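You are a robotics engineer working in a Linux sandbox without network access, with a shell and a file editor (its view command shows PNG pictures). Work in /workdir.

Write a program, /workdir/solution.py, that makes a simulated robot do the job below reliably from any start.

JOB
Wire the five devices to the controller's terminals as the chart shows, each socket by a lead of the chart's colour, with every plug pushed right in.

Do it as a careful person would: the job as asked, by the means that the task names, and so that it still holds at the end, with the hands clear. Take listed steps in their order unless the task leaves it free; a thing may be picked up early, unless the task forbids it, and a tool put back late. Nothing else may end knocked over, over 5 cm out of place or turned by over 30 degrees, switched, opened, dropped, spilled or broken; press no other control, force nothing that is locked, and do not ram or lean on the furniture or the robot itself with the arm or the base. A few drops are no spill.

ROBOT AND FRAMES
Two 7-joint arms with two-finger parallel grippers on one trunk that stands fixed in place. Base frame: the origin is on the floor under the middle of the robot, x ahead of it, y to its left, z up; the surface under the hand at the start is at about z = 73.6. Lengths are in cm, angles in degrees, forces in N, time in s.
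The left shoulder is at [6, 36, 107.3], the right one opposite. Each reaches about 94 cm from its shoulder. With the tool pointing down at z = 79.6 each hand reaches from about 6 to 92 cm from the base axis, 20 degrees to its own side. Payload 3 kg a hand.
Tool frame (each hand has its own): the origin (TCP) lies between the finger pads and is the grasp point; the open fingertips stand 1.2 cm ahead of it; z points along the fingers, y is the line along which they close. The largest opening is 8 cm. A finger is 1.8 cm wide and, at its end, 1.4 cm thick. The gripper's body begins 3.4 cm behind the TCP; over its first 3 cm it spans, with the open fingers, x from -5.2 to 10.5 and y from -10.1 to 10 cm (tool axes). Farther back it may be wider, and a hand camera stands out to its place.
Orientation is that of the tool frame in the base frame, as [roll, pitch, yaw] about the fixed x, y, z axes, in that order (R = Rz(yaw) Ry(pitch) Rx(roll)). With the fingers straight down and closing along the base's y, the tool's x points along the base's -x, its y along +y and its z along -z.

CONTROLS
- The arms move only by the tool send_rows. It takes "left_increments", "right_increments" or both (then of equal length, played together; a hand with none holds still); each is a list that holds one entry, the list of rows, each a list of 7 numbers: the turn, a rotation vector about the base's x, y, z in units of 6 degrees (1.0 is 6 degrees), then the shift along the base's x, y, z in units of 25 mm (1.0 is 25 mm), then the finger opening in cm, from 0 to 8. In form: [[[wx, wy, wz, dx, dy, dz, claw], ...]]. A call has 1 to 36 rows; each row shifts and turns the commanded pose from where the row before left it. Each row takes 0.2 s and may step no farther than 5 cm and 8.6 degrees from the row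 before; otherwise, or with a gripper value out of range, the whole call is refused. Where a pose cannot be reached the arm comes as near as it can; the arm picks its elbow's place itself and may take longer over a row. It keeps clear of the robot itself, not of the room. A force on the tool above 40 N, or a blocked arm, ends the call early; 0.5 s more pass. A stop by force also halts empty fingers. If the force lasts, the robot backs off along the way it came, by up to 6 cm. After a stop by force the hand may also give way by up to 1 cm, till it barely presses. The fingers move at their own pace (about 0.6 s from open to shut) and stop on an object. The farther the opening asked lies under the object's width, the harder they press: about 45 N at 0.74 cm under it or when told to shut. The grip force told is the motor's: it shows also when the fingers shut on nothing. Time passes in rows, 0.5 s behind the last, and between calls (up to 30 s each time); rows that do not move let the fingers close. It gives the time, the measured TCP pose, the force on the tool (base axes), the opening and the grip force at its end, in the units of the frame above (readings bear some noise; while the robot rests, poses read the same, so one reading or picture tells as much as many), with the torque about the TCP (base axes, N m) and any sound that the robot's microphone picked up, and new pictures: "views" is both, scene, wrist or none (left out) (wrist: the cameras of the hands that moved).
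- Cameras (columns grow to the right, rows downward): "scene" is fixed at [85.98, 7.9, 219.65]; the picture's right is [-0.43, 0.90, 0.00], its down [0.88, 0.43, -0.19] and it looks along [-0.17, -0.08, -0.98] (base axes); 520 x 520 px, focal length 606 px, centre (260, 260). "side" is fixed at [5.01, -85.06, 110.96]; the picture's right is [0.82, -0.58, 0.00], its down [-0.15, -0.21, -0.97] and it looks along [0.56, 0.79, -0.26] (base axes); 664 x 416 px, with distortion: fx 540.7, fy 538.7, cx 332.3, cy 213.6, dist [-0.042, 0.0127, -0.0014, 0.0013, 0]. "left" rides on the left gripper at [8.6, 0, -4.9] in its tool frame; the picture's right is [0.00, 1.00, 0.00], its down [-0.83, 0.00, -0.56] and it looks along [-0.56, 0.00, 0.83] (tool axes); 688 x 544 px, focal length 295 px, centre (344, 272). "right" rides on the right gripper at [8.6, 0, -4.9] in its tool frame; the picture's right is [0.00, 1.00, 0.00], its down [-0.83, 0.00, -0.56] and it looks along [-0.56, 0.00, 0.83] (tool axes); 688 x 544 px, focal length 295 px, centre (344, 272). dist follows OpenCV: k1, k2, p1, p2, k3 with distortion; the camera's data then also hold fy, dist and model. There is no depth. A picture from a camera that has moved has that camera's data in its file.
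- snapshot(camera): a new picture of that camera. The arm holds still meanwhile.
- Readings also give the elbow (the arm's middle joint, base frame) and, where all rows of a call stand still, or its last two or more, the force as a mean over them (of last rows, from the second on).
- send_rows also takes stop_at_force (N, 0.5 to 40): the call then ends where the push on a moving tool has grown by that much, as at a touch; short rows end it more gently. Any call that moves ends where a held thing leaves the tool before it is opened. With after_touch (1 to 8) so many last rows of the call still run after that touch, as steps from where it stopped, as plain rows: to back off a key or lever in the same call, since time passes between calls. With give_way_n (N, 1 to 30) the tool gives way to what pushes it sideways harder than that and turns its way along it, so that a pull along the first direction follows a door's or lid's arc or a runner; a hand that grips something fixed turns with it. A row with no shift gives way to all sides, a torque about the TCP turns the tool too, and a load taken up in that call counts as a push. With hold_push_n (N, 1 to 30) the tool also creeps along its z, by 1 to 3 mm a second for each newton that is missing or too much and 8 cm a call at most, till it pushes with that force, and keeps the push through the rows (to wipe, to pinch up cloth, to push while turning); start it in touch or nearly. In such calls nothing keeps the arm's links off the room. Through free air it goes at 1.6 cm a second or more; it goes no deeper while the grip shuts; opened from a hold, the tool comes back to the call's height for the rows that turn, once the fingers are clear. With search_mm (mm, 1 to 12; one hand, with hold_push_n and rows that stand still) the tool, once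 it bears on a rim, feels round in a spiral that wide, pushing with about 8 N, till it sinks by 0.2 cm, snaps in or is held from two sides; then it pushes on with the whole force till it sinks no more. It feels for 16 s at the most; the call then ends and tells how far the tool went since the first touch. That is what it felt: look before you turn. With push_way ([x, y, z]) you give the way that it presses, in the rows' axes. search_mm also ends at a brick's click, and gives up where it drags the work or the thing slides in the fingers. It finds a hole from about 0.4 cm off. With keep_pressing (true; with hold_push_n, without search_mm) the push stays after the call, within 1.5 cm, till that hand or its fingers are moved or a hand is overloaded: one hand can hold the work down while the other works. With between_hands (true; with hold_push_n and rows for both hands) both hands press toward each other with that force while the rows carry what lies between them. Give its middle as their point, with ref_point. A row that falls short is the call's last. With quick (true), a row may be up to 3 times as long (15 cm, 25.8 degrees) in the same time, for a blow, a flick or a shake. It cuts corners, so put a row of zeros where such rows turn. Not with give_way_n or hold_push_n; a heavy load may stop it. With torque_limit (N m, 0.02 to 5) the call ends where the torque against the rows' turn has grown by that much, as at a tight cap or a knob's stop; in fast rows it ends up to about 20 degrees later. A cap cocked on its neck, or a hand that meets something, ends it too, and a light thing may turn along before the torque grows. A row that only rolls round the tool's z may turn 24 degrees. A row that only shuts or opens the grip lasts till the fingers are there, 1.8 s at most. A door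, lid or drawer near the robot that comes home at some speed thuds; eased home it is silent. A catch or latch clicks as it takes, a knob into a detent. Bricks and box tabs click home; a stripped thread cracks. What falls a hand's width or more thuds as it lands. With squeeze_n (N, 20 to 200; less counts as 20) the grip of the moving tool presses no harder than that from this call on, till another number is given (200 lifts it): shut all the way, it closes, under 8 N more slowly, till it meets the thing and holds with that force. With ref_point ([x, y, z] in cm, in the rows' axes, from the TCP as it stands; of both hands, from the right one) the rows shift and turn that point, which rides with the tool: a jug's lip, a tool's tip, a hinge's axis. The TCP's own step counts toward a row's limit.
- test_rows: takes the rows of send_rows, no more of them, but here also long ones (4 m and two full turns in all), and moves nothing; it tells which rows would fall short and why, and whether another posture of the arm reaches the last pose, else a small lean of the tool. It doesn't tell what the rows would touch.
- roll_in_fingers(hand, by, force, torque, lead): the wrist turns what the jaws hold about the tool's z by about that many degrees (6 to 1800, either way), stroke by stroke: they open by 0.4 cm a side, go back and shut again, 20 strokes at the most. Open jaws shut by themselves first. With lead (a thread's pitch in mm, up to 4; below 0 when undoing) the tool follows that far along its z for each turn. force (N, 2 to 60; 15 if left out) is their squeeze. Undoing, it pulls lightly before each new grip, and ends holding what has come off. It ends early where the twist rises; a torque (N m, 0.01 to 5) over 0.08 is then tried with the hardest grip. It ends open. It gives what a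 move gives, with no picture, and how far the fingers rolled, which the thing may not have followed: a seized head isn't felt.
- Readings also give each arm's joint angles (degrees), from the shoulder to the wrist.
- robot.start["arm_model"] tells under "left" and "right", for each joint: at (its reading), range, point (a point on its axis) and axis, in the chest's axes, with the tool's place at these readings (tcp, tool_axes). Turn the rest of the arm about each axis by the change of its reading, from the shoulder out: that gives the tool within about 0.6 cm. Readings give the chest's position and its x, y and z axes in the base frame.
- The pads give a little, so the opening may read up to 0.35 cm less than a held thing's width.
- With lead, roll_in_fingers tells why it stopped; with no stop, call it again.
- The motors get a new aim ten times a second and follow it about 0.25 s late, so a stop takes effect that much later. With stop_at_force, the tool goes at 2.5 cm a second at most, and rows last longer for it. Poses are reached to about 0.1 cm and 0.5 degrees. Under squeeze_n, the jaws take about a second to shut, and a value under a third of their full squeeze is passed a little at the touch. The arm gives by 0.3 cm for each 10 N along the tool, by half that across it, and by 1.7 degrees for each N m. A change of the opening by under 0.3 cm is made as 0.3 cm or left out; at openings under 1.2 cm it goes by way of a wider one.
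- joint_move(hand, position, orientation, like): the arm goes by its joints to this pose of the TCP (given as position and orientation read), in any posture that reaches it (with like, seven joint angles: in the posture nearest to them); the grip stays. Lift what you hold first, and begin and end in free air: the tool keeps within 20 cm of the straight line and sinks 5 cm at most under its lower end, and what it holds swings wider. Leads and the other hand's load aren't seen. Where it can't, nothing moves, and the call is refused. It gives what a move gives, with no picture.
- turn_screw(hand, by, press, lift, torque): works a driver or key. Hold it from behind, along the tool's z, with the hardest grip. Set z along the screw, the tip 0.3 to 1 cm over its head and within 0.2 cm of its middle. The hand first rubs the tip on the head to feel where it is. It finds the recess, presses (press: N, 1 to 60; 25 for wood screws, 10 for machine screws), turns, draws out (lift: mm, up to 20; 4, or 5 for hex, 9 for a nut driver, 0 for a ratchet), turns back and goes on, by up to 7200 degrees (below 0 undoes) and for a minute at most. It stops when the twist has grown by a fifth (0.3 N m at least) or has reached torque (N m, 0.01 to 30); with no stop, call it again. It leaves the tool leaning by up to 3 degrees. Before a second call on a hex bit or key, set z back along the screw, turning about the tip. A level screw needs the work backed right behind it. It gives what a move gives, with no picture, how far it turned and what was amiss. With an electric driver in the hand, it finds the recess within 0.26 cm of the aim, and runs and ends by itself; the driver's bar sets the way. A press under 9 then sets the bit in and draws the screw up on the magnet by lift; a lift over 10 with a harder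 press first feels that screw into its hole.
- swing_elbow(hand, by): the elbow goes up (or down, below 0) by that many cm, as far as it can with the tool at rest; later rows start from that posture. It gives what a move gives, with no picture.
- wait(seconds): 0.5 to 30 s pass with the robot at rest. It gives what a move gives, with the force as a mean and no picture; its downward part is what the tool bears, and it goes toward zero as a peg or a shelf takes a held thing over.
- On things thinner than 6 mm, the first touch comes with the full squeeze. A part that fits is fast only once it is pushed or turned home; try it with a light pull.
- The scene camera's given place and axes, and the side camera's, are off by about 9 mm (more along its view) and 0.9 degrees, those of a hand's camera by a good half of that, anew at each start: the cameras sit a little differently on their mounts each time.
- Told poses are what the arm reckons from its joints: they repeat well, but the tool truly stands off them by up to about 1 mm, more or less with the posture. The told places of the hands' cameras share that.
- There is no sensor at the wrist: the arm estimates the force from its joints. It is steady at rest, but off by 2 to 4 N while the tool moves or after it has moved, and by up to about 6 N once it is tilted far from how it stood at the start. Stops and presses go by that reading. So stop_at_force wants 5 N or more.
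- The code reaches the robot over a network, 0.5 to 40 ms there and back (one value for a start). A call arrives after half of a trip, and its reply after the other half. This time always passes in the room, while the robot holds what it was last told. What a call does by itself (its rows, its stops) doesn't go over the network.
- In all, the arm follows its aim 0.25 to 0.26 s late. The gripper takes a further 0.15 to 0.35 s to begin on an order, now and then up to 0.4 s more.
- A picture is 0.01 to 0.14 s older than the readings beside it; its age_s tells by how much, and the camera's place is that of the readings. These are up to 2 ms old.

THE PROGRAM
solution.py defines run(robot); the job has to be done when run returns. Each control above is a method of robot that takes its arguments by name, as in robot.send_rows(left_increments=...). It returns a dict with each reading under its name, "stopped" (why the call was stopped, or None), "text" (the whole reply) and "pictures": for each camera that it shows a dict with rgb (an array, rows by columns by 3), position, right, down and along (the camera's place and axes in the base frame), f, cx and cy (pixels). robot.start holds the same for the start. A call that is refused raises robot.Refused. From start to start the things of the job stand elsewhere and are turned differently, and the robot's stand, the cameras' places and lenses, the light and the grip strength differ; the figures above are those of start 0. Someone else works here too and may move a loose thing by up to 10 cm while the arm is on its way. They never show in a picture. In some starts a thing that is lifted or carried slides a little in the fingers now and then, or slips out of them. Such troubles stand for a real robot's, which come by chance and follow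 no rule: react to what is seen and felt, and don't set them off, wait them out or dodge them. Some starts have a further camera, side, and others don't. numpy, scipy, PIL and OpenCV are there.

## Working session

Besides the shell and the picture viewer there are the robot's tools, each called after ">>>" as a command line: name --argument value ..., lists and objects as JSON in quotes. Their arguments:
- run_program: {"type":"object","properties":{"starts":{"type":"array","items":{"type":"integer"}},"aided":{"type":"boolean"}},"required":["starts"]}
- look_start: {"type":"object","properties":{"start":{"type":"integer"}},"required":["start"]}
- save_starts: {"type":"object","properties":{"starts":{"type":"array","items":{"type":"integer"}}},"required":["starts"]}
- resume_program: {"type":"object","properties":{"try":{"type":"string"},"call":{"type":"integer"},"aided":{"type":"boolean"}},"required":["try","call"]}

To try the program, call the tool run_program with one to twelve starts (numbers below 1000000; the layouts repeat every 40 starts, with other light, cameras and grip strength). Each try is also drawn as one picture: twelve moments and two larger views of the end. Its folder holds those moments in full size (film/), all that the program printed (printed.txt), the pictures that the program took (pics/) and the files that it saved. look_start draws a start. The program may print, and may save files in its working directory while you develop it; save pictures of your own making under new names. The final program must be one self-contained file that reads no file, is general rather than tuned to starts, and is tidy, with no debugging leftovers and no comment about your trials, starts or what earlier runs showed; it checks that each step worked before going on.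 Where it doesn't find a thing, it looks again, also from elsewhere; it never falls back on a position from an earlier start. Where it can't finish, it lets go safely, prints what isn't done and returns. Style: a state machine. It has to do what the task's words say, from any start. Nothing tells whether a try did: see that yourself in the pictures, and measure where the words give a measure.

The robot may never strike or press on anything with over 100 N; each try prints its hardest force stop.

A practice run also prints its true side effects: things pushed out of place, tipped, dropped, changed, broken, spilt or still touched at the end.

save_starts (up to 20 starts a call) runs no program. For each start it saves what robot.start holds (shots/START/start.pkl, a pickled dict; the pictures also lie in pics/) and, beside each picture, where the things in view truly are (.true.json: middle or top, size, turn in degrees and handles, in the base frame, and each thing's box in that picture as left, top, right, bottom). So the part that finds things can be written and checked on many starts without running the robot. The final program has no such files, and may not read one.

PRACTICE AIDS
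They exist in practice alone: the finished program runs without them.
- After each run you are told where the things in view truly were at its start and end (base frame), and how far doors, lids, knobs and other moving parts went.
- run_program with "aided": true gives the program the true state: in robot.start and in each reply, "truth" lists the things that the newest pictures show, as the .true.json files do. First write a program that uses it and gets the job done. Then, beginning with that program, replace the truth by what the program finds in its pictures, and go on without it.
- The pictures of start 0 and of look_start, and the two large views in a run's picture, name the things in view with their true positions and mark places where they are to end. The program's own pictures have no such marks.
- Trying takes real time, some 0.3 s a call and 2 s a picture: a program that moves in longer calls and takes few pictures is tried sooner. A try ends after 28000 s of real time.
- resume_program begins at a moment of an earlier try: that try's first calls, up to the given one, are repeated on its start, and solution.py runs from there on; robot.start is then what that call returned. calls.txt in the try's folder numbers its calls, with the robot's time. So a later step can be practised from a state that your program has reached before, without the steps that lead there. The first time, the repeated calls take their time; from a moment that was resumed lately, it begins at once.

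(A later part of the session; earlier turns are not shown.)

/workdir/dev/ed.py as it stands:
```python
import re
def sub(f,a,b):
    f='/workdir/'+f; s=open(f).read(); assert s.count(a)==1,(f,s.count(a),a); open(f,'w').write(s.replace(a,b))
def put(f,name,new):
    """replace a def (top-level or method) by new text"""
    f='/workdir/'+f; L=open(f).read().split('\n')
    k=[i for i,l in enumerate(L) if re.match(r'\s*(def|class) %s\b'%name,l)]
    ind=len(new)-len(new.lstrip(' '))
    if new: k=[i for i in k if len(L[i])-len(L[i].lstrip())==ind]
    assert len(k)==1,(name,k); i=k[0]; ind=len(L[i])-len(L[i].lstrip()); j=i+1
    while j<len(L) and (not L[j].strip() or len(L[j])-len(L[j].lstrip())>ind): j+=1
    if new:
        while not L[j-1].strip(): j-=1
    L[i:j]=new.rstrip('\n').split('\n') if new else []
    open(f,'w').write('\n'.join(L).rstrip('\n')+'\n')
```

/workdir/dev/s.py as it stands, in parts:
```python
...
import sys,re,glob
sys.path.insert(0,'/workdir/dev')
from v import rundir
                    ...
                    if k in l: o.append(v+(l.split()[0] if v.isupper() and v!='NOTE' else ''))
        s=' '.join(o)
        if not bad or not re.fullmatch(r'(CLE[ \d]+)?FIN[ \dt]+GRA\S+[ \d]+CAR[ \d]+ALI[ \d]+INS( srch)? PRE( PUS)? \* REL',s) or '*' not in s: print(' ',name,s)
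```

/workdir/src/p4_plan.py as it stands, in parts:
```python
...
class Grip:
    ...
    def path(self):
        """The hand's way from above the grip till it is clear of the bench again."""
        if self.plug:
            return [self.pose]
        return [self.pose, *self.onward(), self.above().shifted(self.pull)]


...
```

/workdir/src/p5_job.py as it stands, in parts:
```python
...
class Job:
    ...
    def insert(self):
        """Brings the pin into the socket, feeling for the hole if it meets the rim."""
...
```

```bash
cd /workdir && python3 - <<'E'
import sys; sys.path.insert(0,'/workdir/dev')
from ed import *
sub('dev/s.py',r"INS( srch)? PRE( PUS)? \* REL'",r"INS( \*)?( srch)? PRE( \*)? REL \d+'")
sub('dev/s.py',"s=' '.join(o)","s=re.sub(r'( t){3,}',lambda m:' t%d'%(len(m[0])//2),' '.join(o))")
E
python3 dev/s.py -b 17.20 17.23 17.10 | cut -c1-170; grep -B6 -A3 "passed its limit" runs/017_start20/log.txt | cut -c1-200
```

```text
# 017_start20
  D1/1 CLE 78 FIN TUGr14 82
  D1/2 CLE 94 FIN GRAl10 98 CAR ALI 106 INS srch PRE PUS *
  D5/1 CLE 333 FIN TUGl18 337
  D5/2 CLE 340 FIN TUGl17 344
  D5/3 CLE 347 FIN TUGl16 351
  D5/4 CLE 361 FIN TUGl17 365
  D5/5 CLE 368 FIN TUGl17 372
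  D5/6 CLE 375 FIN TUGl20 379
  D5/7 CLE 382 FIN TUGl17 386
  D5/8 CLE 389 FIN TUGl17 393
  D5/9 CLE 396 FIN TUGl18 400
  D5/10 CLE 403 FIN TUGl17 407
  D5/11 CLE 410 FIN TUGl16 414
  D5/12 CLE 417 FIN TUGl17 421
  D6/1 CLE 424 FIN TUGr18 427
  D9/1 CLE 610 FIN 612 614 TUGr21 617
  D9/2 CLE 619 FIN 621 623 TUGr21 626
  D9/3 CLE 628 FIN 630 632 TUGr22 635
  D9/4 CLE 637 FIN 639 641 TUGr22 644
  D9/5 CLE 646 FIN 648 650 TUGr22 653
  D9/6 CLE 655 FIN 657 659 TUGr21 662
  D9/7 CLE 664 FIN 666 668 TUGr21 671
  D9/8 CLE 673 FIN 675 677 TUGr24 680
  D9/9 CLE 682 FIN 684 686 TUGr22 689
  D9/10 CLE 691 FIN 693 695 TUGr22 698
  D9/11 CLE 700 FIN 702 704 TUGr21 707
  D9/12 CLE 709 FIN 711 713 TUGr21 716
  D9/12 INS 719 721 724 726
  D5/7 CLE 728 FIN TUGl17 732
  D5/8 CLE 735 FIN TUGl16 739
  D5/9 CLE 742 FIN TUGl16 746
  D5/10 CLE 749 FIN TUGl17 753 FORCE756
  D5/11 CLE 763 FIN TUGl17 767
  D5/12 CLE 770 FIN TUGl16 774
  D9/7 CLE 777 FIN 779 781 TUGr21 784
  D9/8 CLE 786 FIN 788 790 TUGr21 793
  D9/9 CLE 795 FIN 797 799 TUGr21 802
  D9/10 CLE 804 FIN 806 808 TUGr22 811
  D9/11 CLE 813 FIN 815 817 TUGr22 820
  D9/12 CLE 822 FIN 824 826 TUGr21 829
  D9/12 INS 832 834 837 839
  D5/7 CLE 841 FIN TUGl16 845
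  D5/8 CLE 858 FIN 860 862 865 TUGl20 868
  D5/9 CLE 881 FIN 883 885 888 GRAl19 891
  D5/10 CLE 894 FIN 896 898 901 GRAl19 904
  D5/11 CLE 907 FIN 909 911 914 916 TUGl22 919
  D5/12 CLE 931 FIN 933 935 940 942 TUGl21 945
  D9/7 CLE 957 FIN 959 961 TUGr21 964
  D9/8 CLE 966 FIN 968 970 TUGr21 973
  D9/9 CLE 975 FIN 977 979 TUGr22 982
  D9/10 CLE 984 FIN 986 988 TUGr22 991
  D9/11 CLE 993 FIN 995 997 TUGr23 1000
  D9/12 CLE 1002 FIN 1004 1006 TUGr21 1009
  D9/12 INS 1012 1014 1017 1019 FIN
# 017_start23
  D0/1 CLE 24 FIN TUGl17 27
  D4/1 CLE 268 FIN 270 272 TUGl26 275
  D4/2 CLE 277 FIN 279 281 TUGl27 284
  D4/3 CLE 286 FIN 288 290 TUGl27 293
  D4/4 CLE 295 FIN 297 299 TUGl28 302
  D4/5 CLE 304 FIN 306 308 TUGl28 311
  D4/6 CLE 313 FIN 315 317 TUGl28 320
  D4/7 CLE 322 FIN 324 326 TUGl26 329
  D4/8 CLE 331 FIN 333 335 TUGl27 338
  D4/9 CLE 340 FIN 342 344 TUGl27 347
  D4/10 CLE 349 FIN 351 353 TUGl28 356
  D4/11 CLE 358 FIN 360 362 TUGl28 365
  D4/12 CLE 367 FIN 369 371 TUGl28 374
  D5/1 CLE 377 FIN TUGr17 380
  D8/1 CLE 560 FIN 562 564 567 TUGl16 570
  D8/2 CLE 582 FIN 584 586 589 GRAl15 592 CAR SET
  D8/3 CLE 606 FIN 608 610 613 615 TUGr10 619
  D8/4 CLE 630 FIN 632 634 637 639 TUGr7 643
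  D8/5 CLE 654 FIN 656 658 661 663 TUGl6 668
  D8/6 CLE 680 FIN 682 684 687 689 TUGl8 692
  D8/7 CLE 704 FIN 706 708 711 713 TUGr6 717
  D8/8 CLE 728 FIN 730 732 735 737 TUGr9 741
  D8/9 CLE 752 FIN 754 756 759 761 TUGr12 765
  D8/10 CLE 776 FIN 778 780 783 785 TUGr14 789
  D8/11 CLE 801 FIN 803 805 808 810 TUGr16 814
  D8/12 CLE 825 FIN 827 829 832 834 TUGr17 838
  D9/1 CLE 850 FIN 854 856 859 GRAl18 862 CAR SET THUD872
  D9/2 CLE 875 FIN 877 879 882 884
  D9/7 CLE 887 FIN 889 891 894 896
  D9/12 CLE 901 FIN 903 905 908 910
  D9/16 INS 912 914 917 919
  D4/7 CLE 922 FIN 924 926 TUGl25 929
  D4/8 CLE 931 FIN 933 935 TUGl26 938
  D4/9 CLE 940 FIN 942 944 TUGl26 947
  D4/10 CLE 949 FIN 951 953 TUGl26 956
  D4/11 CLE 958 FIN 960 962 TUGl27 965
  D4/12 CLE 967 FIN 969 971 TUGl27 974
  D8/7 CLE 977 FIN 979 981 984 986 TUGr19 990
  D8/8 CLE 1001 FIN 1003 1005 1008 1010 TUGr20 1014
  D8/9 CLE 1025 FIN 1027 1029 1032 1034 TUGr21 1038
  D8/10 CLE 1050 FIN 1052 1054 1057 1059 TUGr23 1063
  D8/11 CLE 1075 FIN 1077 1079 1082 1084 TUGr24 1088
  D8/12 CLE 1099 FIN 1101 1103 1106 1108 TUGr24 1112
  D9/7 CLE 1123 FIN 1125 1127 1130 1132
  D9/12 CLE 1135 FIN 1137 1139 1142 1144
  D9/16 INS 1146 1148 1151 1153
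  D4/7 CLE 1156 FIN 1158 1160 TUGl25 1163
  D4/8 CLE 1165 FIN 1167 1169 TUGl26 1172
  D4/9 CLE 1174 FIN 1176 1178 TUGl26 1181
  D4/10 CLE 1183 FIN 1185 1187 TUGl26 1190
  D4/11 CLE 1192 FIN 1194 1196 TUGl27 1199
  D4/12 CLE 1201 FIN 1203 1205 TUGl27 1208
  D8/7 CLE 1211 FIN 1213 1215 1218 1220 TUGr25 1224
  D8/8 CLE 1235 FIN 1237 1239 1242 1244 TUGr26 1248
  D8/9 CLE 1259 FIN 1261 1263 1266 1268 TUGr25 1272
  D8/10 CLE 1283 FIN 1285 1287 1290 1292 TUGr26 1296
  D8/11 CLE 1307 FIN 1309 1311 1314 1316
  D9/7 CLE 1319 FIN 1321 1323 1326 1328
  D9/12 CLE 1331 FIN 1333 1335 1338 1340
  D9/16 INS 1342 1344 1347 1349 FIN
# 017_start10
  D0/1 CLE 24 FIN TUGl17 27
  D0/2 CLE 39 FIN TUGl15 42
  D0/3 CLE 53 FIN TUGl13 56
  D1/1 CLE 125 FIN GRAr8 129 CAR ALI 136 INS ALI 144 INS PRE * REL 158
  D9/1 CLE 613 FIN 615 617 620 TUGl21 623
  D9/2 CLE 636 FIN 638 640 643 GRAl18 646 CAR SET
  D9/3 CLE 661 FIN 663 665 668 670 TUGl12 673
  D9/4 CLE 685 FIN 687 689 692 694 TUGr8 698
  D9/5 CLE 709 FIN 711 713 718 720 TUGl6 723
  D9/6 CLE 736 FIN 738 740 743 745 TUGl8 748
  D9/7 CLE 760 FIN 762 764 767 769 TUGl11 772
  D9/8 CLE 784 FIN 786 788 791 793 TUGl14 796
  D9/9 CLE 809 FIN 811 813 816 818 TUGl16 821
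  D9/10 CLE 834 FIN 836 838 841 843 TUGl13 846 FORCE852
  D9/11 CLE 858 FIN 860 862 865 867 TUGl15 870
  D9/12 CLE 883 FIN 885 887 890 892 TUGl15 895
  D9/12 INS 906 908 911 915
  D9/7 CLE 917 FIN 919 921 924 926 TUGl16 929
  D9/8 CLE 941 FIN 943 945 948 950 TUGl13 953
  D9/9 CLE 966 FIN 968 970 973 975 TUGl15 978
  D9/10 CLE 990 FIN 992 994 997 999 TUGl12 1002
  D9/11 CLE 1014 FIN 1016 1018 1021 1023 TUGl14 1026
  D9/12 CLE 1038 FIN 1040 1042 1045 1047 TUGl12 1050
  D9/12 INS 1061 1063 1066 1068
  D9/7 CLE 1070 FIN 1072 1074 1077 1079 TUGl15 1082
  D9/8 CLE 1095 FIN 1097 1099 1102 1104 TUGl13 1107
  D9/9 CLE 1119 FIN 1121 1123 1126 1128 TUGl15 1131
  D9/10 CLE 1144 FIN 1146 1148 1151 1153 TUGl13 1156
  D9/11 CLE 1169 FIN 1171 1173 1176 1178 TUGl14 1181
  D9/12 CLE 1193 FIN 1195 1197 1200 1202 TUGl15 1205
  D9/12 INS 1217 1219 1222 1224 FIN
== FIND_LEAD D5 try 10
  750 1341.6/1749 r[-10.1  -56.07  25.98] y0 t0.0 F[-1  1  0] w8.00  
== TUG D5 try 10 left cost 17.45 [-2.45 23.58  1.23] y-75 t0 yellow [ 0. 19.  0.]
  752 1344.7/1752 l[ 3.9  23.6  17.25] y0 t-21.0 F[-1 -2  1] w8.00  
  753 snap left
  755 1347.9/1756 l[-3.08 18.85  8.3 ] y-0 t-0.1 F[-1 -2  0] w3.38  
  756 1349.0/1759 l[-2.98 18.88  5.06] y-0 t-0.3 F[ 0 -2  0] w3.38 STOP the force on the tool passed its limit at 129 N (the readings are from after the stop) stops so far: 1, the hardest at 129 N
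  757 1350.0/1764 l[-3.   18.88  5.03] y-0 t-0.3 F[-1 -2  2] w3.38 STOP asked stops so far: 1, the hardest at 129 N
  758 1350.7/1766 l[-2.98 18.86  5.08] y-0 t-0.5 F[ 0 -2  1] w3.38  stops so far: 1, the hardest at 129 N
  759 1351.6/1769 l[-2.98 18.86  5.08] y-0 t-0.5 F[ 0 -2  1] w3.38  stops so far: 1, the hardest at 129 N
```

```bash
cd /workdir && wc -l src/*.py && cat src/p0_head.py src/p1_rig.py
```

```text
  210 src/p0_head.py
  190 src/p1_rig.py
  299 src/p2_bench.py
  320 src/p3_leads.py
  277 src/p4_plan.py
  559 src/p5_job.py
 1855 total
"""Wires five devices to a controller with ten patch leads, as its chart shows.

Lengths are in cm and angles in degrees. Most of the work is done in the bench
frame: its origin lies on the bench under the middle of the devices' front, x
points into the sockets, y to the left and z up.
"""
import itertools
import math
import re
from collections import Counter
from dataclasses import dataclass, replace
from enum import Enum, auto

import cv2
import numpy as np
from scipy import ndimage
from scipy.cluster.hierarchy import fclusterdata
from scipy.optimize import least_squares, linear_sum_assignment, minimize
from scipy.spatial import ConvexHull, cKDTree
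from scipy.spatial.transform import Rotation
from scipy.special import expit

HANDS = ("left", "right")
SIDE = {"left": 1, "right": -1}
OTHER = {"left": "right", "right": "left"}
RED, YELLOW, GREEN, BLUE = COLOURS = range(4)
COLOUR_NAMES = ("red", "yellow", "green", "blue")
HUES = np.array([0.0, 50.0, 135.0, 214.0])
HUE_SPREAD = np.array([25.0, 25.0, 40.0, 30.0])
PALEST = np.array([0.38, 0.42, 0.25, 0.32])

# The equipment, at its nominal size; its true scale is measured.
DEVICE_ROW, TERMINAL_ROW = 0, 1
TERMINAL_COLOURS = [RED] * 2 + [YELLOW] * 2 + [GREEN] * 3 + [BLUE] * 3
BENCH_AHEAD, BENCH_HEIGHT = 58.0, 74.0  # where the first look is aimed
BENCH_FRONT, BENCH_BACK, BENCH_SIDE = -23.3, 42.0, 61.0
PITCH, ROW_DEPTH, ROW_HEIGHT = 3.7, (0.0, 6.43), (3.3, 10.11)
RING_RADII, HOLE_RADIUS = (0.62, 0.95), 0.27
UNIT_BOXES = (((-0.6, 13.4), 20.5, 0.6), ((0.0, 6.4), 18.4, 5.2),
              ((1.8, 6.4), 16.5, 6.8), ((6.4, 12.9), 19.1, 12.9))  # depth, half width, top
LABEL_OFFSET, LABEL_SIZE = np.array([1.29, 0.0, 2.69]), 0.65
CHART_LEAN, CHART_HALF_WIDTH, CHART_LENGTH, CHART_NUMBERS = 30.0, 22.6, 32.8, 26.06
CHART_COLUMNS = np.add.outer(8.72 * np.arange(2, -3, -1), [1.97, -1.97]).ravel()

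# A plug, as radii at distances behind the front of its barrel.
BARREL = np.array([[0.0, 0.55], [0.08, 0.618], [2.88, 0.618], [3.29, 0.4]])
NECK = np.array([[3.2, 0.36], [4.0, 0.27]])
PLUG_RADIUS, PLUG_MIDDLE, PLUG_END, PIN_LENGTH = 0.62, 1.6, 4.0, 1.6
CABLE_RADIUS, CABLE_LENGTH = 0.2, 29.0

# How far a plug may be off a guess: ahead, left, up, in yaw, in pitch, and its outline in pixels.
LYING_SPREAD = np.array([0.6, 0.6, 0.03, 20.0, 1.0, 0.0])
PROPPED_SPREAD = np.array([0.6, 0.6, 0.15, 20.0, 4.0, 0.0])
HELD_SPREAD = np.array([0.05, 0.2, 0.0, 0.0, 0.3, 0.7])
SLIPPED_SPREAD = np.array([0.3, 0.2, 0.015, 0.0, 10.0, 0.7])
SEATED_SPREAD = np.array([0.5, 0.05, 0.0, 1.0, 0.0, 0.3])

# The robot.
ROW_TIME, ROW_TURN, ROWS_PER_CALL = 0.2, 7.5, 36
FAST, CARRYING, SLOW = 23.0, 14.0, 2.5
WIDE_OPEN = 8.0
CAMERA_ON_TOOL = np.array([8.6, 0.0, -4.9])
FINGER_CORNER = np.array([0.88, 0.0, 1.0])
FINGER_LENGTH, FINGER_HALF_WIDTH, FINGER_THICKNESS = 1.2, 0.9, 1.43
WRIST_HEIGHT, WRIST_OFFSET = 20.7, 8.8
FOLDED, STRETCHED = 27.0, 70.0  # from shoulder to wrist
STIFFNESS = 30.0  # N for each cm

# The way of working.
PICK_OPENING, TUG_OPENING, NECK_OPENING = 2.0, 1.4, 0.55
HOVER, TUG_HEIGHT, TRAVEL_HEIGHT, HANGING_HEIGHT = 7.0, 2.7, 17.0, 36.0
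TAIL_PLACE, TAIL_YAW = np.array([-13.0, -11.5, 0.0]), -70.0  # from its lead's device socket
STAND_OFF = (1.6, 3.2)
LEANS, BARREL_GRIPS, NECK_GRIP = (0, 10, 15), (1.1, 1.4, 1.75, 2.0, 2.2), 4.3
ENTERED, RIGHT_IN, STANDING_OUT = 0.65, 0.2, 0.35  # gaps between a plug and its socket
TOUCH_FORCE, ENTERING_FORCE, PUSH_FORCE = 10.0, 20.0, 32.0
RELAY_COST = 2.0
TRIES_PER_SOCKET = 12

DOWN = np.diag([-1.0, 1.0, -1.0])
UP = np.array([0.0, 0.0, 1.0])
INWARD = np.array([1.0, 0.0, 0.0])


# ---------------------------------------------------------------- geometry and pictures

def heading(yaw, pitch=0.0):
    yaw, pitch = math.radians(yaw), math.radians(pitch)
    level = math.cos(pitch)
    return np.array([level * math.cos(yaw), level * math.sin(yaw), math.sin(pitch)])


def facing(yaw, pitch=0.0):
    """The axes ahead, left and up of something that points this way."""
    return np.column_stack([heading(yaw, pitch), heading(yaw + 90), heading(yaw, pitch + 90)])


def tool_axes(yaw=0.0, tilt=0.0):
    """Fingers down with the camera behind them, facing `yaw`; `tilt` swings them ahead."""
    return facing(yaw, tilt) @ DOWN


def bearing(vectors):
    return np.degrees(np.arctan2(vectors[..., 1], vectors[..., 0]))


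def wrap(degrees):
    return (degrees + 180.0) % 360.0 - 180.0


def length(vectors):
    return np.linalg.norm(vectors, axis=-1)


def lattice(*ranges):
    """All combinations of the values, one to a row."""
    return np.stack(np.meshgrid(*ranges, indexing="ij"), axis=-1).reshape(-1, len(ranges))


def distance_to(others, points):
    """How far each of the points is from the nearest of the others, seen from above."""
    return cKDTree(others[:, :2]).query(points[..., :2])[0]


def thinned(points, spacing):
    return points[np.unique(np.round(points / spacing), axis=0, return_index=True)[1]]


def sample(image, pixels):
    """Bilinear values of an image at (column, row) pairs; zero outside it."""
    flat = np.asarray(pixels, np.float32).reshape(-1, 2)
    grid = np.pad(flat, ((0, 256 - len(flat) % 256), (0, 0))).reshape(-1, 256, 2)
    values = cv2.remap(image, grid, None, cv2.INTER_LINEAR).reshape((-1,) + image.shape[2:])
    return values[:len(flat)].reshape(pixels.shape[:-1] + image.shape[2:])


def chroma(rgb):
    red, green, blue = np.moveaxis(rgb, -1, 0)
    return np.stack([red - (green + blue) / 2, 0.866 * (green - blue)], axis=-1)


def nearest_colour(logs):
    return int(np.abs(wrap(bearing(chroma(logs)) - HUES)).argmin())


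def colour_cover(rgb, grey):
    """For each of the leads' colours, the share of each pixel that it covers."""
    balanced = (cv2.GaussianBlur(rgb.astype(np.float32), (0, 0), 0.6) + 10) / (grey + 10)
    tint = chroma(np.log(balanced))
    hue, purity, amount = bearing(tint), length(tint), length(chroma(np.sqrt(balanced)))
    covers = []
    for colour in COLOURS:
        alike = np.abs(wrap(hue - HUES[colour])) < HUE_SPREAD[colour]
        own = (amount * alike * np.clip(4 * purity / PALEST[colour] - 3, 0, 1)).astype(np.float32)
        full = np.maximum(cv2.dilate(own, np.ones((5, 5))), 0.5 * PALEST[colour])
        covers.append(np.clip(2 * own / full - 0.5, 0, 1))
    return np.array(covers, np.float32)


class Camera:
    """A pinhole camera with its picture; the columns of `axes` are right, down and along."""

    def __init__(self, rgb, position, axes, focal, centre):
        self.rgb, self.position, self.axes = rgb, position, axes
        self.focal, self.centre = focal, centre

    @classmethod
    def of(cls, picture):
        axes = np.column_stack([picture[key] for key in ("right", "down", "along")])
        return cls(np.ascontiguousarray(picture["rgb"], np.uint8),
                   np.array(picture["position"], float), Rotation.from_matrix(axes).as_matrix(),
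                   picture["f"], np.array([picture["cx"], picture["cy"]]) - 0.5)

    def placed(self, position, axes):
        return Camera(self.rgb, position, axes, self.focal, self.centre)

    def corrected(self, mount):
        """The camera shifted and turned on its mount, in its own axes."""
        spin = Rotation.from_rotvec(mount[3:], degrees=True).as_matrix()
        return self.placed(self.position + self.axes @ mount[:3], self.axes @ spin)

    def depth(self, points):
        return (points - self.position) @ self.axes[:, 2]

    def project(self, points):
        local = (points - self.position) @ self.axes
        return self.centre + self.focal * local[..., :2] / np.maximum(local[..., 2:], 0.1)

    def sees(self, points, margin=0.0):
        pixels = self.project(points)
        size = np.array(self.rgb.shape[1::-1]) - 1
        return np.all((pixels >= margin) & (pixels <= size - margin), axis=-1)

    def at_height(self, pixels, height):
        rays = (pixels - self.centre) / self.focal @ self.axes[:, :2].T + self.axes[:, 2]
        return self.position + rays * (height - self.position[2]) / np.minimum(rays[..., 2:], -1e-3)

    def read(self, image, points):
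        return sample(image, self.project(points))


class Solid:
    """A convex obstacle."""

    def __init__(self, corners):
        self.corners = corners
        self.faces = np.unique(ConvexHull(corners).equations.round(6), axis=0)

    def gap(self, points):
        return (points @ self.faces[:, :3].T + self.faces[:, 3]).max(axis=-1)


# ---------------------------------------------------------------- the arms

@dataclass
class Pose:
    """A pose of the tool; its yaw counts on beyond a half turn, as the wrist does."""
    place: np.ndarray
    yaw: float = 0.0
    tilt: float = 0.0

    def __post_init__(self):
        self.place = np.array(self.place, float)

    @property
    def axes(self):
        return tool_axes(self.yaw, self.tilt)

    def shifted(self, by):
        return Pose(self.place + by, self.yaw, self.tilt)

    def at_height(self, height):
        return Pose([*self.place[:2], height], self.yaw, self.tilt)

    def towards(self, other, share):
        return Pose(self.place + share * (other.place - self.place),
                    self.yaw + share * (other.yaw - self.yaw),
                    self.tilt + share * (other.tilt - self.tilt))


def in_free_air(pose):
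    return pose.place[0] < 0.0 and pose.place[2] > TRAVEL_HEIGHT - 1.0


class Rig:
    """Moves the hands through poses of the bench frame and keeps the newest readings."""

    def __init__(self, robot, bench):
        self.robot, self.bench = robot, bench
        self.reply = robot.start
        self.sounds = set()
        self.opening = {hand: WIDE_OPEN for hand in HANDS}
        self.yaw = {hand: 0.0 for hand in HANDS}
        self.aim = {hand: self.reading(hand) for hand in HANDS}
        self.models = robot.start["arm_model"]

    def reading(self, hand):
        """The tool's measured place and axes in the base frame."""
        axes = Rotation.from_euler("xyz", self.reply[hand + "_orientation"], degrees=True)
        return np.array(self.reply[hand + "_position"], float), axes.as_matrix()

    def tool(self, hand):
        return self.bench.from_base(*self.reading(hand))

    def as_pose(self, hand, place, axes):
        yaw = math.degrees(math.atan2(-axes[0, 1], axes[1, 1]))
        tilt = math.degrees(math.atan2(-axes[2, 0], -axes[2, 2]))
        return Pose(place, self.yaw[hand] + wrap(yaw - self.yaw[hand]), tilt)

    def pose(self, hand):
        return self.as_pose(hand, *self.tool(hand))

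    def commanded(self, hand):
        return self.as_pose(hand, *self.bench.from_base(*self.aim[hand]))

    def width(self, hand):
        return self.reply[hand + "_width"]

    def force(self, hand):
        return np.array(self.reply[hand + "_force"]) @ self.bench.axes

    def shoulder(self, hand):
        place = np.add(self.reply["chest position"], self.models[hand]["point"][1])
        return self.bench.from_base(place, np.eye(3))[0]

    def spare_turn(self, hand, pose):
        """About how much farther the wrist could turn than it does at this pose."""
        low, high = self.models[hand]["range"][-1]
        angle = SIDE[hand] * (pose.yaw - bearing(pose.place - self.shoulder(hand)))
        return min(angle - low, high - angle)

    def span(self, hand, pose):
        """How far the wrist is from the shoulder at this pose."""
        wrist = (pose.place - self.shoulder(hand)) @ pose.axes - WRIST_HEIGHT * UP
        return math.hypot(length(wrist[:2]) - WRIST_OFFSET, wrist[2])

    def within_reach(self, hand, pose, margin=2.0):
        """The pose, moved towards the shoulder or away from it as far as is needed."""
        span, inward = self.span(hand, pose), heading(bearing(self.shoulder(hand) - pose.place))
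        return pose.shifted(1.2 * (span - np.clip(span, FOLDED, STRETCHED - margin)) * inward)

    def steps(self, hand, path, speed):
        """The path from the commanded pose on, cut into one pose for each row."""
        poses = [self.commanded(hand)]
        for goal in path:
            start = poses[-1]
            angle = math.hypot(goal.yaw - start.yaw, goal.tilt - start.tilt)
            count = math.ceil(max(length(goal.place - start.place) / (speed * ROW_TIME),
                                  angle / ROW_TURN, 1))
            poses += [start.towards(goal, (k + 1) / count) for k in range(count)]
        return poses[1:]

    def rows(self, hand, poses):
        frames = [self.aim[hand]] + [self.bench.to_base(pose.place, pose.axes) for pose in poses]
        return [[*(Rotation.from_matrix(axes @ last_axes.T).as_rotvec(degrees=True) / 6).tolist(),
                 *((place - last_place) / 2.5).tolist(), self.opening[hand]]
                for (last_place, last_axes), (place, axes) in zip(frames, frames[1:])]

    def call(self, control, **arguments):
        """Uses one of the robot's moving controls; tells whether that went as asked."""
        try:
            self.reply = control(**arguments)
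        except self.robot.Refused as refusal:
            self.reply = {**self.reply, "stopped": "refused", "text": str(refusal)}
        for heard in re.findall(r"heard:(.*)", self.reply["text"]):
            self.sounds.update(re.findall(r"\w+", heard))
        return not self.reply["stopped"] and "out of reach" not in self.reply["text"]

    def send(self, rows, **options):
        increments = {hand + "_increments": [rows[hand]] for hand in rows}
        done = self.call(self.robot.send_rows, **increments, **options)
        for hand in rows:
            if self.reply["stopped"] or length(rows[hand][-1][:6]) < 1e-6:
                self.aim[hand] = self.reading(hand)
            elif not done or length(self.reading(hand)[0] - self.aim[hand][0]) > 1.5:
                self.stay(hand, 2)
        return done

    def move_both(self, paths, speed=FAST, settle=0, tolerance=0.6, **options):
        """Takes each hand along its path; tells whether they all got to the end."""
        steps = {hand: self.steps(hand, path, speed) for hand, path in paths.items()}
        count = max(map(len, steps.values())) + settle
        for first in range(0, count, ROWS_PER_CALL):
            rows = {}
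            for hand, poses in steps.items():
                part = (poses + poses[-1:] * count)[first:min(first + ROWS_PER_CALL, count)]
                rows[hand] = self.rows(hand, part)
                self.aim[hand] = self.bench.to_base(part[-1].place, part[-1].axes)
                self.yaw[hand] = part[len(part) // 2].yaw
            done = self.send(rows, **options)
            self.yaw = {hand: self.pose(hand).yaw for hand in HANDS}
            if not done:
                return False
        return all(self.is_at(hand, path[-1], tolerance) for hand, path in paths.items())

    def move(self, hand, *path, **options):
        return self.move_both({hand: path}, **options)

    def untwist(self, hand):
        """Brings a twisted arm's elbow back up, if its hand is in free air; tells whether it did."""
        pose, angles = self.within_reach(hand, self.pose(hand)), self.reply[hand + "_joint angles"]
        if max(abs(angles[2]), abs(angles[4]) - 15.0) < 40.0 or not in_free_air(pose):
            return False
        place, axes = self.bench.to_base(pose.place, pose.axes)
        swing = bearing(pose.place - self.shoulder(hand))
        first, last = SIDE[hand] * np.array([-swing - self.bench.yaw, pose.yaw - swing])
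        done = self.call(self.robot.joint_move, hand=hand, position=place.tolist(),
                         orientation=Rotation.from_matrix(axes).as_euler("xyz", True).tolist(),
                         like=[float(first), 10.0, 0.0, 120.0, 0.0, 55.0, float(last)])
        self.stay(hand, 2)
        return done

    def is_at(self, hand, goal, tolerance=0.6):
        pose = self.pose(hand)
        return length(pose.place - goal.place) < tolerance and abs(pose.yaw - goal.yaw) < 4.0

    def stay(self, hand, count, **options):
        self.send({hand: [[0.0] * 6 + [self.opening[hand]]] * count}, **options)

    def grip(self, hand, opening):
        self.opening[hand] = float(opening)
        self.stay(hand, 2)

    def can_reach(self, hand, *path):
        poses = self.steps(hand, path, FAST)
        stride = math.ceil(len(poses) / ROWS_PER_CALL)
        rows = self.rows(hand, poses[::-stride][::-1])
        try:
            reply = self.robot.test_rows(**{hand + "_increments": [rows]})
        except self.robot.Refused:
            return False
        return "every row is in reach" in reply["text"]

    def picture(self, hand):
        """A new picture with the camera's place as the robot tells it."""
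        return Camera.of(self.robot.snapshot(camera=hand)["pictures"][hand])

    def sight(self, hand):
        place, axes = self.tool(hand)
        return Sight(self.bench, hand, self.picture(hand), place + axes @ FINGER_CORNER)
```

```bash
cd /workdir && cat src/p4_plan.py
```

```text
# ---------------------------------------------------------------- planning

HAND_POINTS = np.vstack([
    lattice((-0.9, 0.9), (-2.5, -1.2, 1.2, 2.5), (FINGER_LENGTH, -1.0)),
    *[lattice((-half, 0.0, half), np.linspace(-10.2, 10.2, 17), [-height])
      for half, height in ((1.9, 3.4), (2.3, 6.5), (3.2, 10.0))],
    lattice((-5.2, -3.5), (-1.8, 0.0, 1.8), (-4.5, -8.0)),
    lattice((5.0, 7.0, 9.0, 11.0), (-2.2, 0.0, 2.2), (-3.4, -9.0)),
    [7.5 * heading(yaw) - height * UP for yaw in range(0, 360, 30) for height in (13, 19, 25)]])
FOREARM_RING = np.array([16.0 * heading(yaw) for yaw in range(0, 360, 15)])
PULLS = np.array([far * heading(yaw) for far in (4, 7, 10, 14, 19, 25) for yaw in range(0, 360, 15)])


@dataclass
class Grip:
    """A way to take a plug, or to take a cable and draw it along by `pull`."""
    cost: float
    hand: str
    pose: Pose
    opening: float
    colour: int
    plug: Plug = None
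    pull: np.ndarray = None

    def above(self, distance=HOVER):
        return self.pose.shifted(-distance * self.pose.axes[:, 2])

    def onward(self):
        """Where the hand draws a cable once it has shut."""
        lifted = self.pose.at_height(TUG_HEIGHT)
        return [lifted, lifted.shifted(self.pull), self.pose.shifted(self.pull + 0.6 * UP)]

    def path(self):
        """The hand's way from above the grip till it is clear of the bench again."""
        if self.plug:
            return [self.pose]
        return [self.pose, *self.onward(), self.above().shifted(self.pull)]


class Hold:
    """How a plug sits in the fingers."""

    def __init__(self, pose, plug):
        self.plug = plug
        self.offset = (plug.middle - pose.place) @ pose.axes
        self.skew, self.lean = wrap(pose.yaw - plug.yaw), pose.tilt - plug.pitch

    def plug_at(self, pose):
        return replace(self.plug, middle=pose.place + pose.axes @ self.offset,
                       yaw=pose.yaw - self.skew, pitch=pose.tilt - self.lean)

    def pose_for(self, plug):
        yaw, tilt = plug.yaw + self.skew, plug.pitch + self.lean
        return Pose(plug.middle - tool_axes(yaw, tilt) @ self.offset, yaw, tilt)


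def hand_points(pose):
    """Points on the hand, and where the forearm's end may be on the robot's side of it."""
    ring = FOREARM_RING @ pose.axes.T
    return pose.place + np.vstack([HAND_POINTS @ pose.axes.T,
                                   ring[ring[:, 0] < 0] - 15.0 * pose.axes[:, 2]])


def poses_along(path):
    return [path[0]] + [start.towards(goal, share) for start, goal in zip(path, path[1:])
                        for share in np.linspace(0.05, 1.0, 20)]


def hand_gap(bench, *path):
    """How near the hand comes to the unit or the chart along a path."""
    return bench.gap(np.vstack([hand_points(pose) for pose in poses_along(path)])).min()


def route(rig, hand, goal):
    """A path to the goal that goes over the leads, the unit and the chart, and round the shoulder."""
    start = rig.pose(hand)
    wanted = min(3.0, hand_gap(rig.bench, start), hand_gap(rig.bench, goal)) - 0.1
    for height in (TRAVEL_HEIGHT, 26.0, 35.0):
        first, last = (pose.at_height(max(height, pose.place[2])) for pose in (start, goal))
        path = [rig.within_reach(hand, first.towards(last, k / 3)) for k in range(4)] + [goal]
        if hand_gap(rig.bench, start, *path) > wanted:
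            break
    return path


def viewpoint(x, y, tilt=-21.0, height=30.0):
    """The tool pose that puts the hand's camera over this place."""
    return Pose(np.array([x, y, height]) - tool_axes(0.0, tilt) @ CAMERA_ON_TOOL, 0.0, tilt)


def grip_pose(point, yaw, tilt, floor=0.0):
    """The pose that has `point` well between the pads, but the fingertips not below `floor`."""
    fingers = tool_axes(yaw, tilt)[:, 2]
    depth = max(0.3, (floor + FINGER_LENGTH + 0.004 * abs(tilt) - point[2]) / -fingers[2])
    return Pose(point - depth * fingers, yaw, tilt)


def finger_gap(points, centre, yaw, opening):
    """How far the nearest of the points is from the patch of bench that the open fingers span."""
    size = (FINGER_HALF_WIDTH, opening / 2 + FINGER_THICKNESS)
    return (np.abs((points - centre) @ facing(yaw)[:, :2]) - size).max(axis=1).min(initial=9.0)


def reach_cost(rig, hand, pose):
    span = rig.span(hand, pose)
    return (0.3 * max(0.0, FOLDED - span) + 0.2 * max(0.0, span - STRETCHED + 4.0)
            if span < STRETCHED else np.inf)


def arm_choices(rig, pose, hands):
    """The hands, and the turns of their wrists, that may take this pose: (cost, hand, pose)."""
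    gap = hand_gap(rig.bench, pose)
    for hand, turns in itertools.product(hands, (-1, 0, 1)) if gap > 0.35 else ():
        turned = replace(pose, yaw=wrap(pose.yaw) + 360.0 * turns)
        across, spare_turn = -SIDE[hand] * pose.place[1], rig.spare_turn(hand, turned)
        if across < 27.0 and spare_turn > -15.0:
            cost = (reach_cost(rig, hand, turned) + 0.06 * max(0.0, 15.0 - spare_turn)
                    + 0.04 * max(0.0, across) + 0.5 * max(0.0, 1.5 - gap) + 0.002 * abs(turned.yaw))
            if cost < np.inf:
                yield cost, hand, turned


def plug_grips(rig, scene, plug, holds):
    """The ways to take a plug by its barrel.

    `holds` gives a cost for each hand, lean of the hand and place behind the barrel's front.
    """
    others = footprints(other for other in scene.plugs
                        if length((other.middle - plug.middle)[:2]) > 0.7)
    cables = scene.cables[distance_to(plug.point(np.arange(0.0, 5.0, 0.3)), scene.cables) > 0.85]
    for behind, skew in itertools.product(BARREL_GRIPS, (0, -10, 10, -20, 20)):
        centre, yaw, opening = plug.point(behind), plug.yaw + skew, PICK_OPENING + 0.03 * abs(skew)
        to_plugs, to_cables = (finger_gap(each, centre, yaw, opening) for each in (others, cables))
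        if to_plugs < 0.1 or scene.hidden_share(plug, behind + np.linspace(-1, 1, 9)) > 0.05:
            continue
        cost = (0.05 * abs(skew) + 2 * max(0.0, 0.5 - to_plugs)
                + 1.5 * max(0.0, 0.4 - to_cables) + 1.5 * (to_cables < 0))
        opening += np.clip(min(to_plugs, to_cables) - 0.4, 0.0, 0.8)
        for lean in LEANS:
            tilt = np.clip(plug.pitch + lean, -15.0, 16.0)
            pose = grip_pose(centre, yaw, tilt, 0.17 if to_cables > 0 else 0.3)
            for more, hand, turned in arm_choices(rig, pose, HANDS):
                yield Grip(cost + more + holds[hand, lean, behind], hand, turned, opening,
                           plug.colour, plug)


def crowding(rig, clutter, spots, hands):
    """How bad the spots are for taking a plug: near clutter, an edge or the unit, or hard to reach."""
    reach = np.min([length((spots - rig.shoulder(hand))[:, :2]) for hand in hands], axis=0)
    beside = np.abs(spots[:, 1]) - 26.5 * rig.bench.scale
    return (1.0 * np.maximum(0.0, 3.5 - distance_to(clutter, spots))
            + 1.5 * np.maximum(0.0, 4.0 - inside_edge(spots))
            + 1.0 * np.maximum(0.0, -np.maximum(beside, -13.0 - spots[:, 0]))
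            + 0.8 * np.maximum(0.0, reach - 73.0) + 0.4 * np.maximum(0.0, 35.0 - reach))


def landing_depth(seat, points):
    """How far the points reach into the patch where the free end of this plug's lead lands."""
    return ((4.0, 5.0) - np.abs(points - landing_place(seat))[..., :2]).min(axis=-1).max(axis=-1)


def straddles(scene, colour, spot):
    """The ways to set the fingers either side of a cable at a spot: (cost, yaw, opening)."""
    near = length(scene.points - spot) < 4.5
    kinds = np.pad(scene.cable_colours, (0, len(near) - len(scene.cables)), constant_values=-1)[near]
    for yaw in range(0, 180, 15):
        along, across = ((scene.points[near] - spot) @ facing(yaw)[:, :2]).T
        ways = []
        for opening in np.arange(TUG_OPENING, 4.5, 0.5):
            beyond, inside = np.abs(along) - FINGER_HALF_WIDTH, opening / 2 - np.abs(across)
            gap = np.max([beyond, inside, -inside - FINGER_THICKNESS], axis=0).min()
            between = (beyond < 0) & (inside > 0)
            own = between & (kinds == colour)
            if gap > 0.1 and own.any() and np.ptp(along[own]) > 1.5 and kinds[between].min() >= 0:
                ways.append((2.0 * max(0.0, 0.5 - gap) + 0.6 * max(0.0, 0.9 - gap)
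                             + 0.15 * (opening - TUG_OPENING) + 1.5 * np.abs(across[own]).mean()
                             + 3.0 * (between.sum() > own.sum() + 3) - 0.3, yaw, opening))
        if ways:
            yield min(ways)


def cable_grips(rig, scene, colour, spot, hands=HANDS):
    """The best few ways to take a cable near a spot."""
    own = scene.cables[(scene.cable_colours == colour) & (length(scene.cables - spot) < 0.5)]
    if len(own) < 6 or inside_edge(spot) < 0.6:
        return []
    point, grips = own.mean(axis=0), []
    for cost, yaw, opening in sorted(straddles(scene, colour, point)):
        if len(grips) > 2 and cost > grips[2].cost:
            break
        for flip, tilt in itertools.product((0, 180), (0, 12, -15, -30)):
            pose = grip_pose(point, yaw + flip, tilt, 0.03)
            grips += [Grip(cost + more + 0.04 * abs(tilt), hand, turned, opening, colour)
                      for more, hand, turned in arm_choices(rig, pose, hands)]
        grips.sort(key=lambda grip: grip.cost)
    return grips[:3]


def with_pull(rig, grip, pull, cost):
    """The grip with a pull and its further cost; endless if the hand has no room for it."""
    end = grip.pose.shifted(pull)
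    cost += reach_cost(rig, grip.hand, end) if hand_gap(rig.bench, end) > 0.5 else np.inf
    return replace(grip, cost=grip.cost + cost, pull=pull)


def drawn(lead, spot, points):
    """Where each of the pulls at a spot of a lead takes these points of it.

    They lag sideways, the more the farther they are from the fingers.
    """
    moved = np.asarray(points) + PULLS[:, None]
    if lead.plug:
        shares = cKDTree(lead.course).query(np.vstack([spot, points]))[1] / len(lead.course)
        slack, left = np.minimum(1.0, 1.6 * np.abs(shares[1:] - shares[0])), heading(lead.plug.yaw + 90)
        moved -= np.multiply.outer(np.outer(np.clip(PULLS @ left, -6.0, 6.0), slack), left)
    return moved


def taking_cost(rig, scene, lead, spot, clutter, hands):
    """How hard it will be for these hands to take the lead after each of the pulls at a spot."""
    glare = scene.sight.glare
    if not lead.plug:
        middle, moved = lead.points.mean(axis=0), drawn(lead, spot, thinned(lead.points, 1.5))
        return (0.5 * crowding(rig, clutter, middle + PULLS, hands) + 2.0 * (length(PULLS) < 6.0)
                + 8.0 * scene.camera.read(glare, moved).mean(axis=1)
                + 1.5 - 0.15 * PULLS @ (spot - middle) / length(PULLS))
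    ends = drawn(lead, spot, [lead.plug.middle])[:, 0]
    costs = (crowding(rig, clutter, ends, hands) + 5.0 * scene.camera.read(glare, ends)
             + 2.5 * length(lead.course - spot).argmin() / len(lead.course)
             + 0.1 * np.maximum(0.0, PULLS @ heading(lead.plug.yaw)))
    if lead.partner:
        apart = (ends - drawn(lead, spot, [lead.partner.middle])[:, 0]) @ heading(lead.plug.yaw + 90)
        costs += 1.2 * np.maximum(0.0, 4.5 - apart)
    return costs


def tugs(rig, scene, lead, clutter, hands, seats=()):
    """The ways to draw a lead by its cable to where `hands` can take its plug.

    With `seats`, the aim is rather to keep it off their landing places, the first above all.
    """
    clutter, body = clutter[distance_to(lead.points, clutter) > 0.8], thinned(lead.points, 1.5)
    for spot in thinned(lead.points, 1.0):
        grips = cable_grips(rig, scene, lead.colour, spot)
        if not grips:
            continue
        moved = drawn(lead, spot, body)
        swept = body + np.multiply.outer((0.25, 0.5, 0.75, 1.0), moved - body)
        to_clutter = distance_to(clutter, swept)
        costs = (2.5 + 0.06 * length(PULLS) + 0.5 * length(PULLS) * (to_clutter < 0.8).mean(axis=(0, 2))
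                 + 4.0 * (to_clutter[-1] < 1.2).mean(axis=1)
                 + 1.5 * np.maximum(0.0, 2.0 - inside_edge(moved)).max(axis=1)
                 + 0.5 * np.maximum(0.0, -inside_edge(body + PULLS[:, None])).max(axis=1)
                 + 2.0 * np.maximum(0.0, -rig.bench.gap(swept + 0.5 * UP)).max(axis=(0, 2))
                 + (0.3 if seats else 1.0) * taking_cost(rig, scene, lead, spot, clutter, hands))
        for weight, seat in zip((2.0, 0.5, 0.25), seats):
            costs += weight * np.clip(landing_depth(seat, moved) + 0.5, 0.0, 3.0)
        for grip, k in itertools.product(grips, np.argsort(costs)[:4]):
            yield with_pull(rig, grip, PULLS[k], costs[k])


def laying_path(rig, hand, goal):
    """Lifts a lead clear, takes it round the unit and spreads it out to the right of the goal."""
    start = rig.pose(hand)
    x, y, _ = start.place
    hanging = [start, Pose([-10.0, goal.place[1] - 17.0, 0.0], 30.0)]
    if x > -8.0 and abs(y) > 20.0:
        hanging.insert(1, Pose([-14.0, math.copysign(max(26.0, abs(y)), y), 0.0], 0.7 * start.yaw))
    return [pose.at_height(HANGING_HEIGHT) for pose in hanging] + [
        Pose([-10.0, goal.place[1] - 8.0, 24.0], 30.0), goal.at_height(15.0)]


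def looping_path(rig, hand, goal):
    """Takes a lead's free end over the other leads to above the goal."""
    return [rig.pose(hand).at_height(14.0), goal.at_height(14.5)]
```

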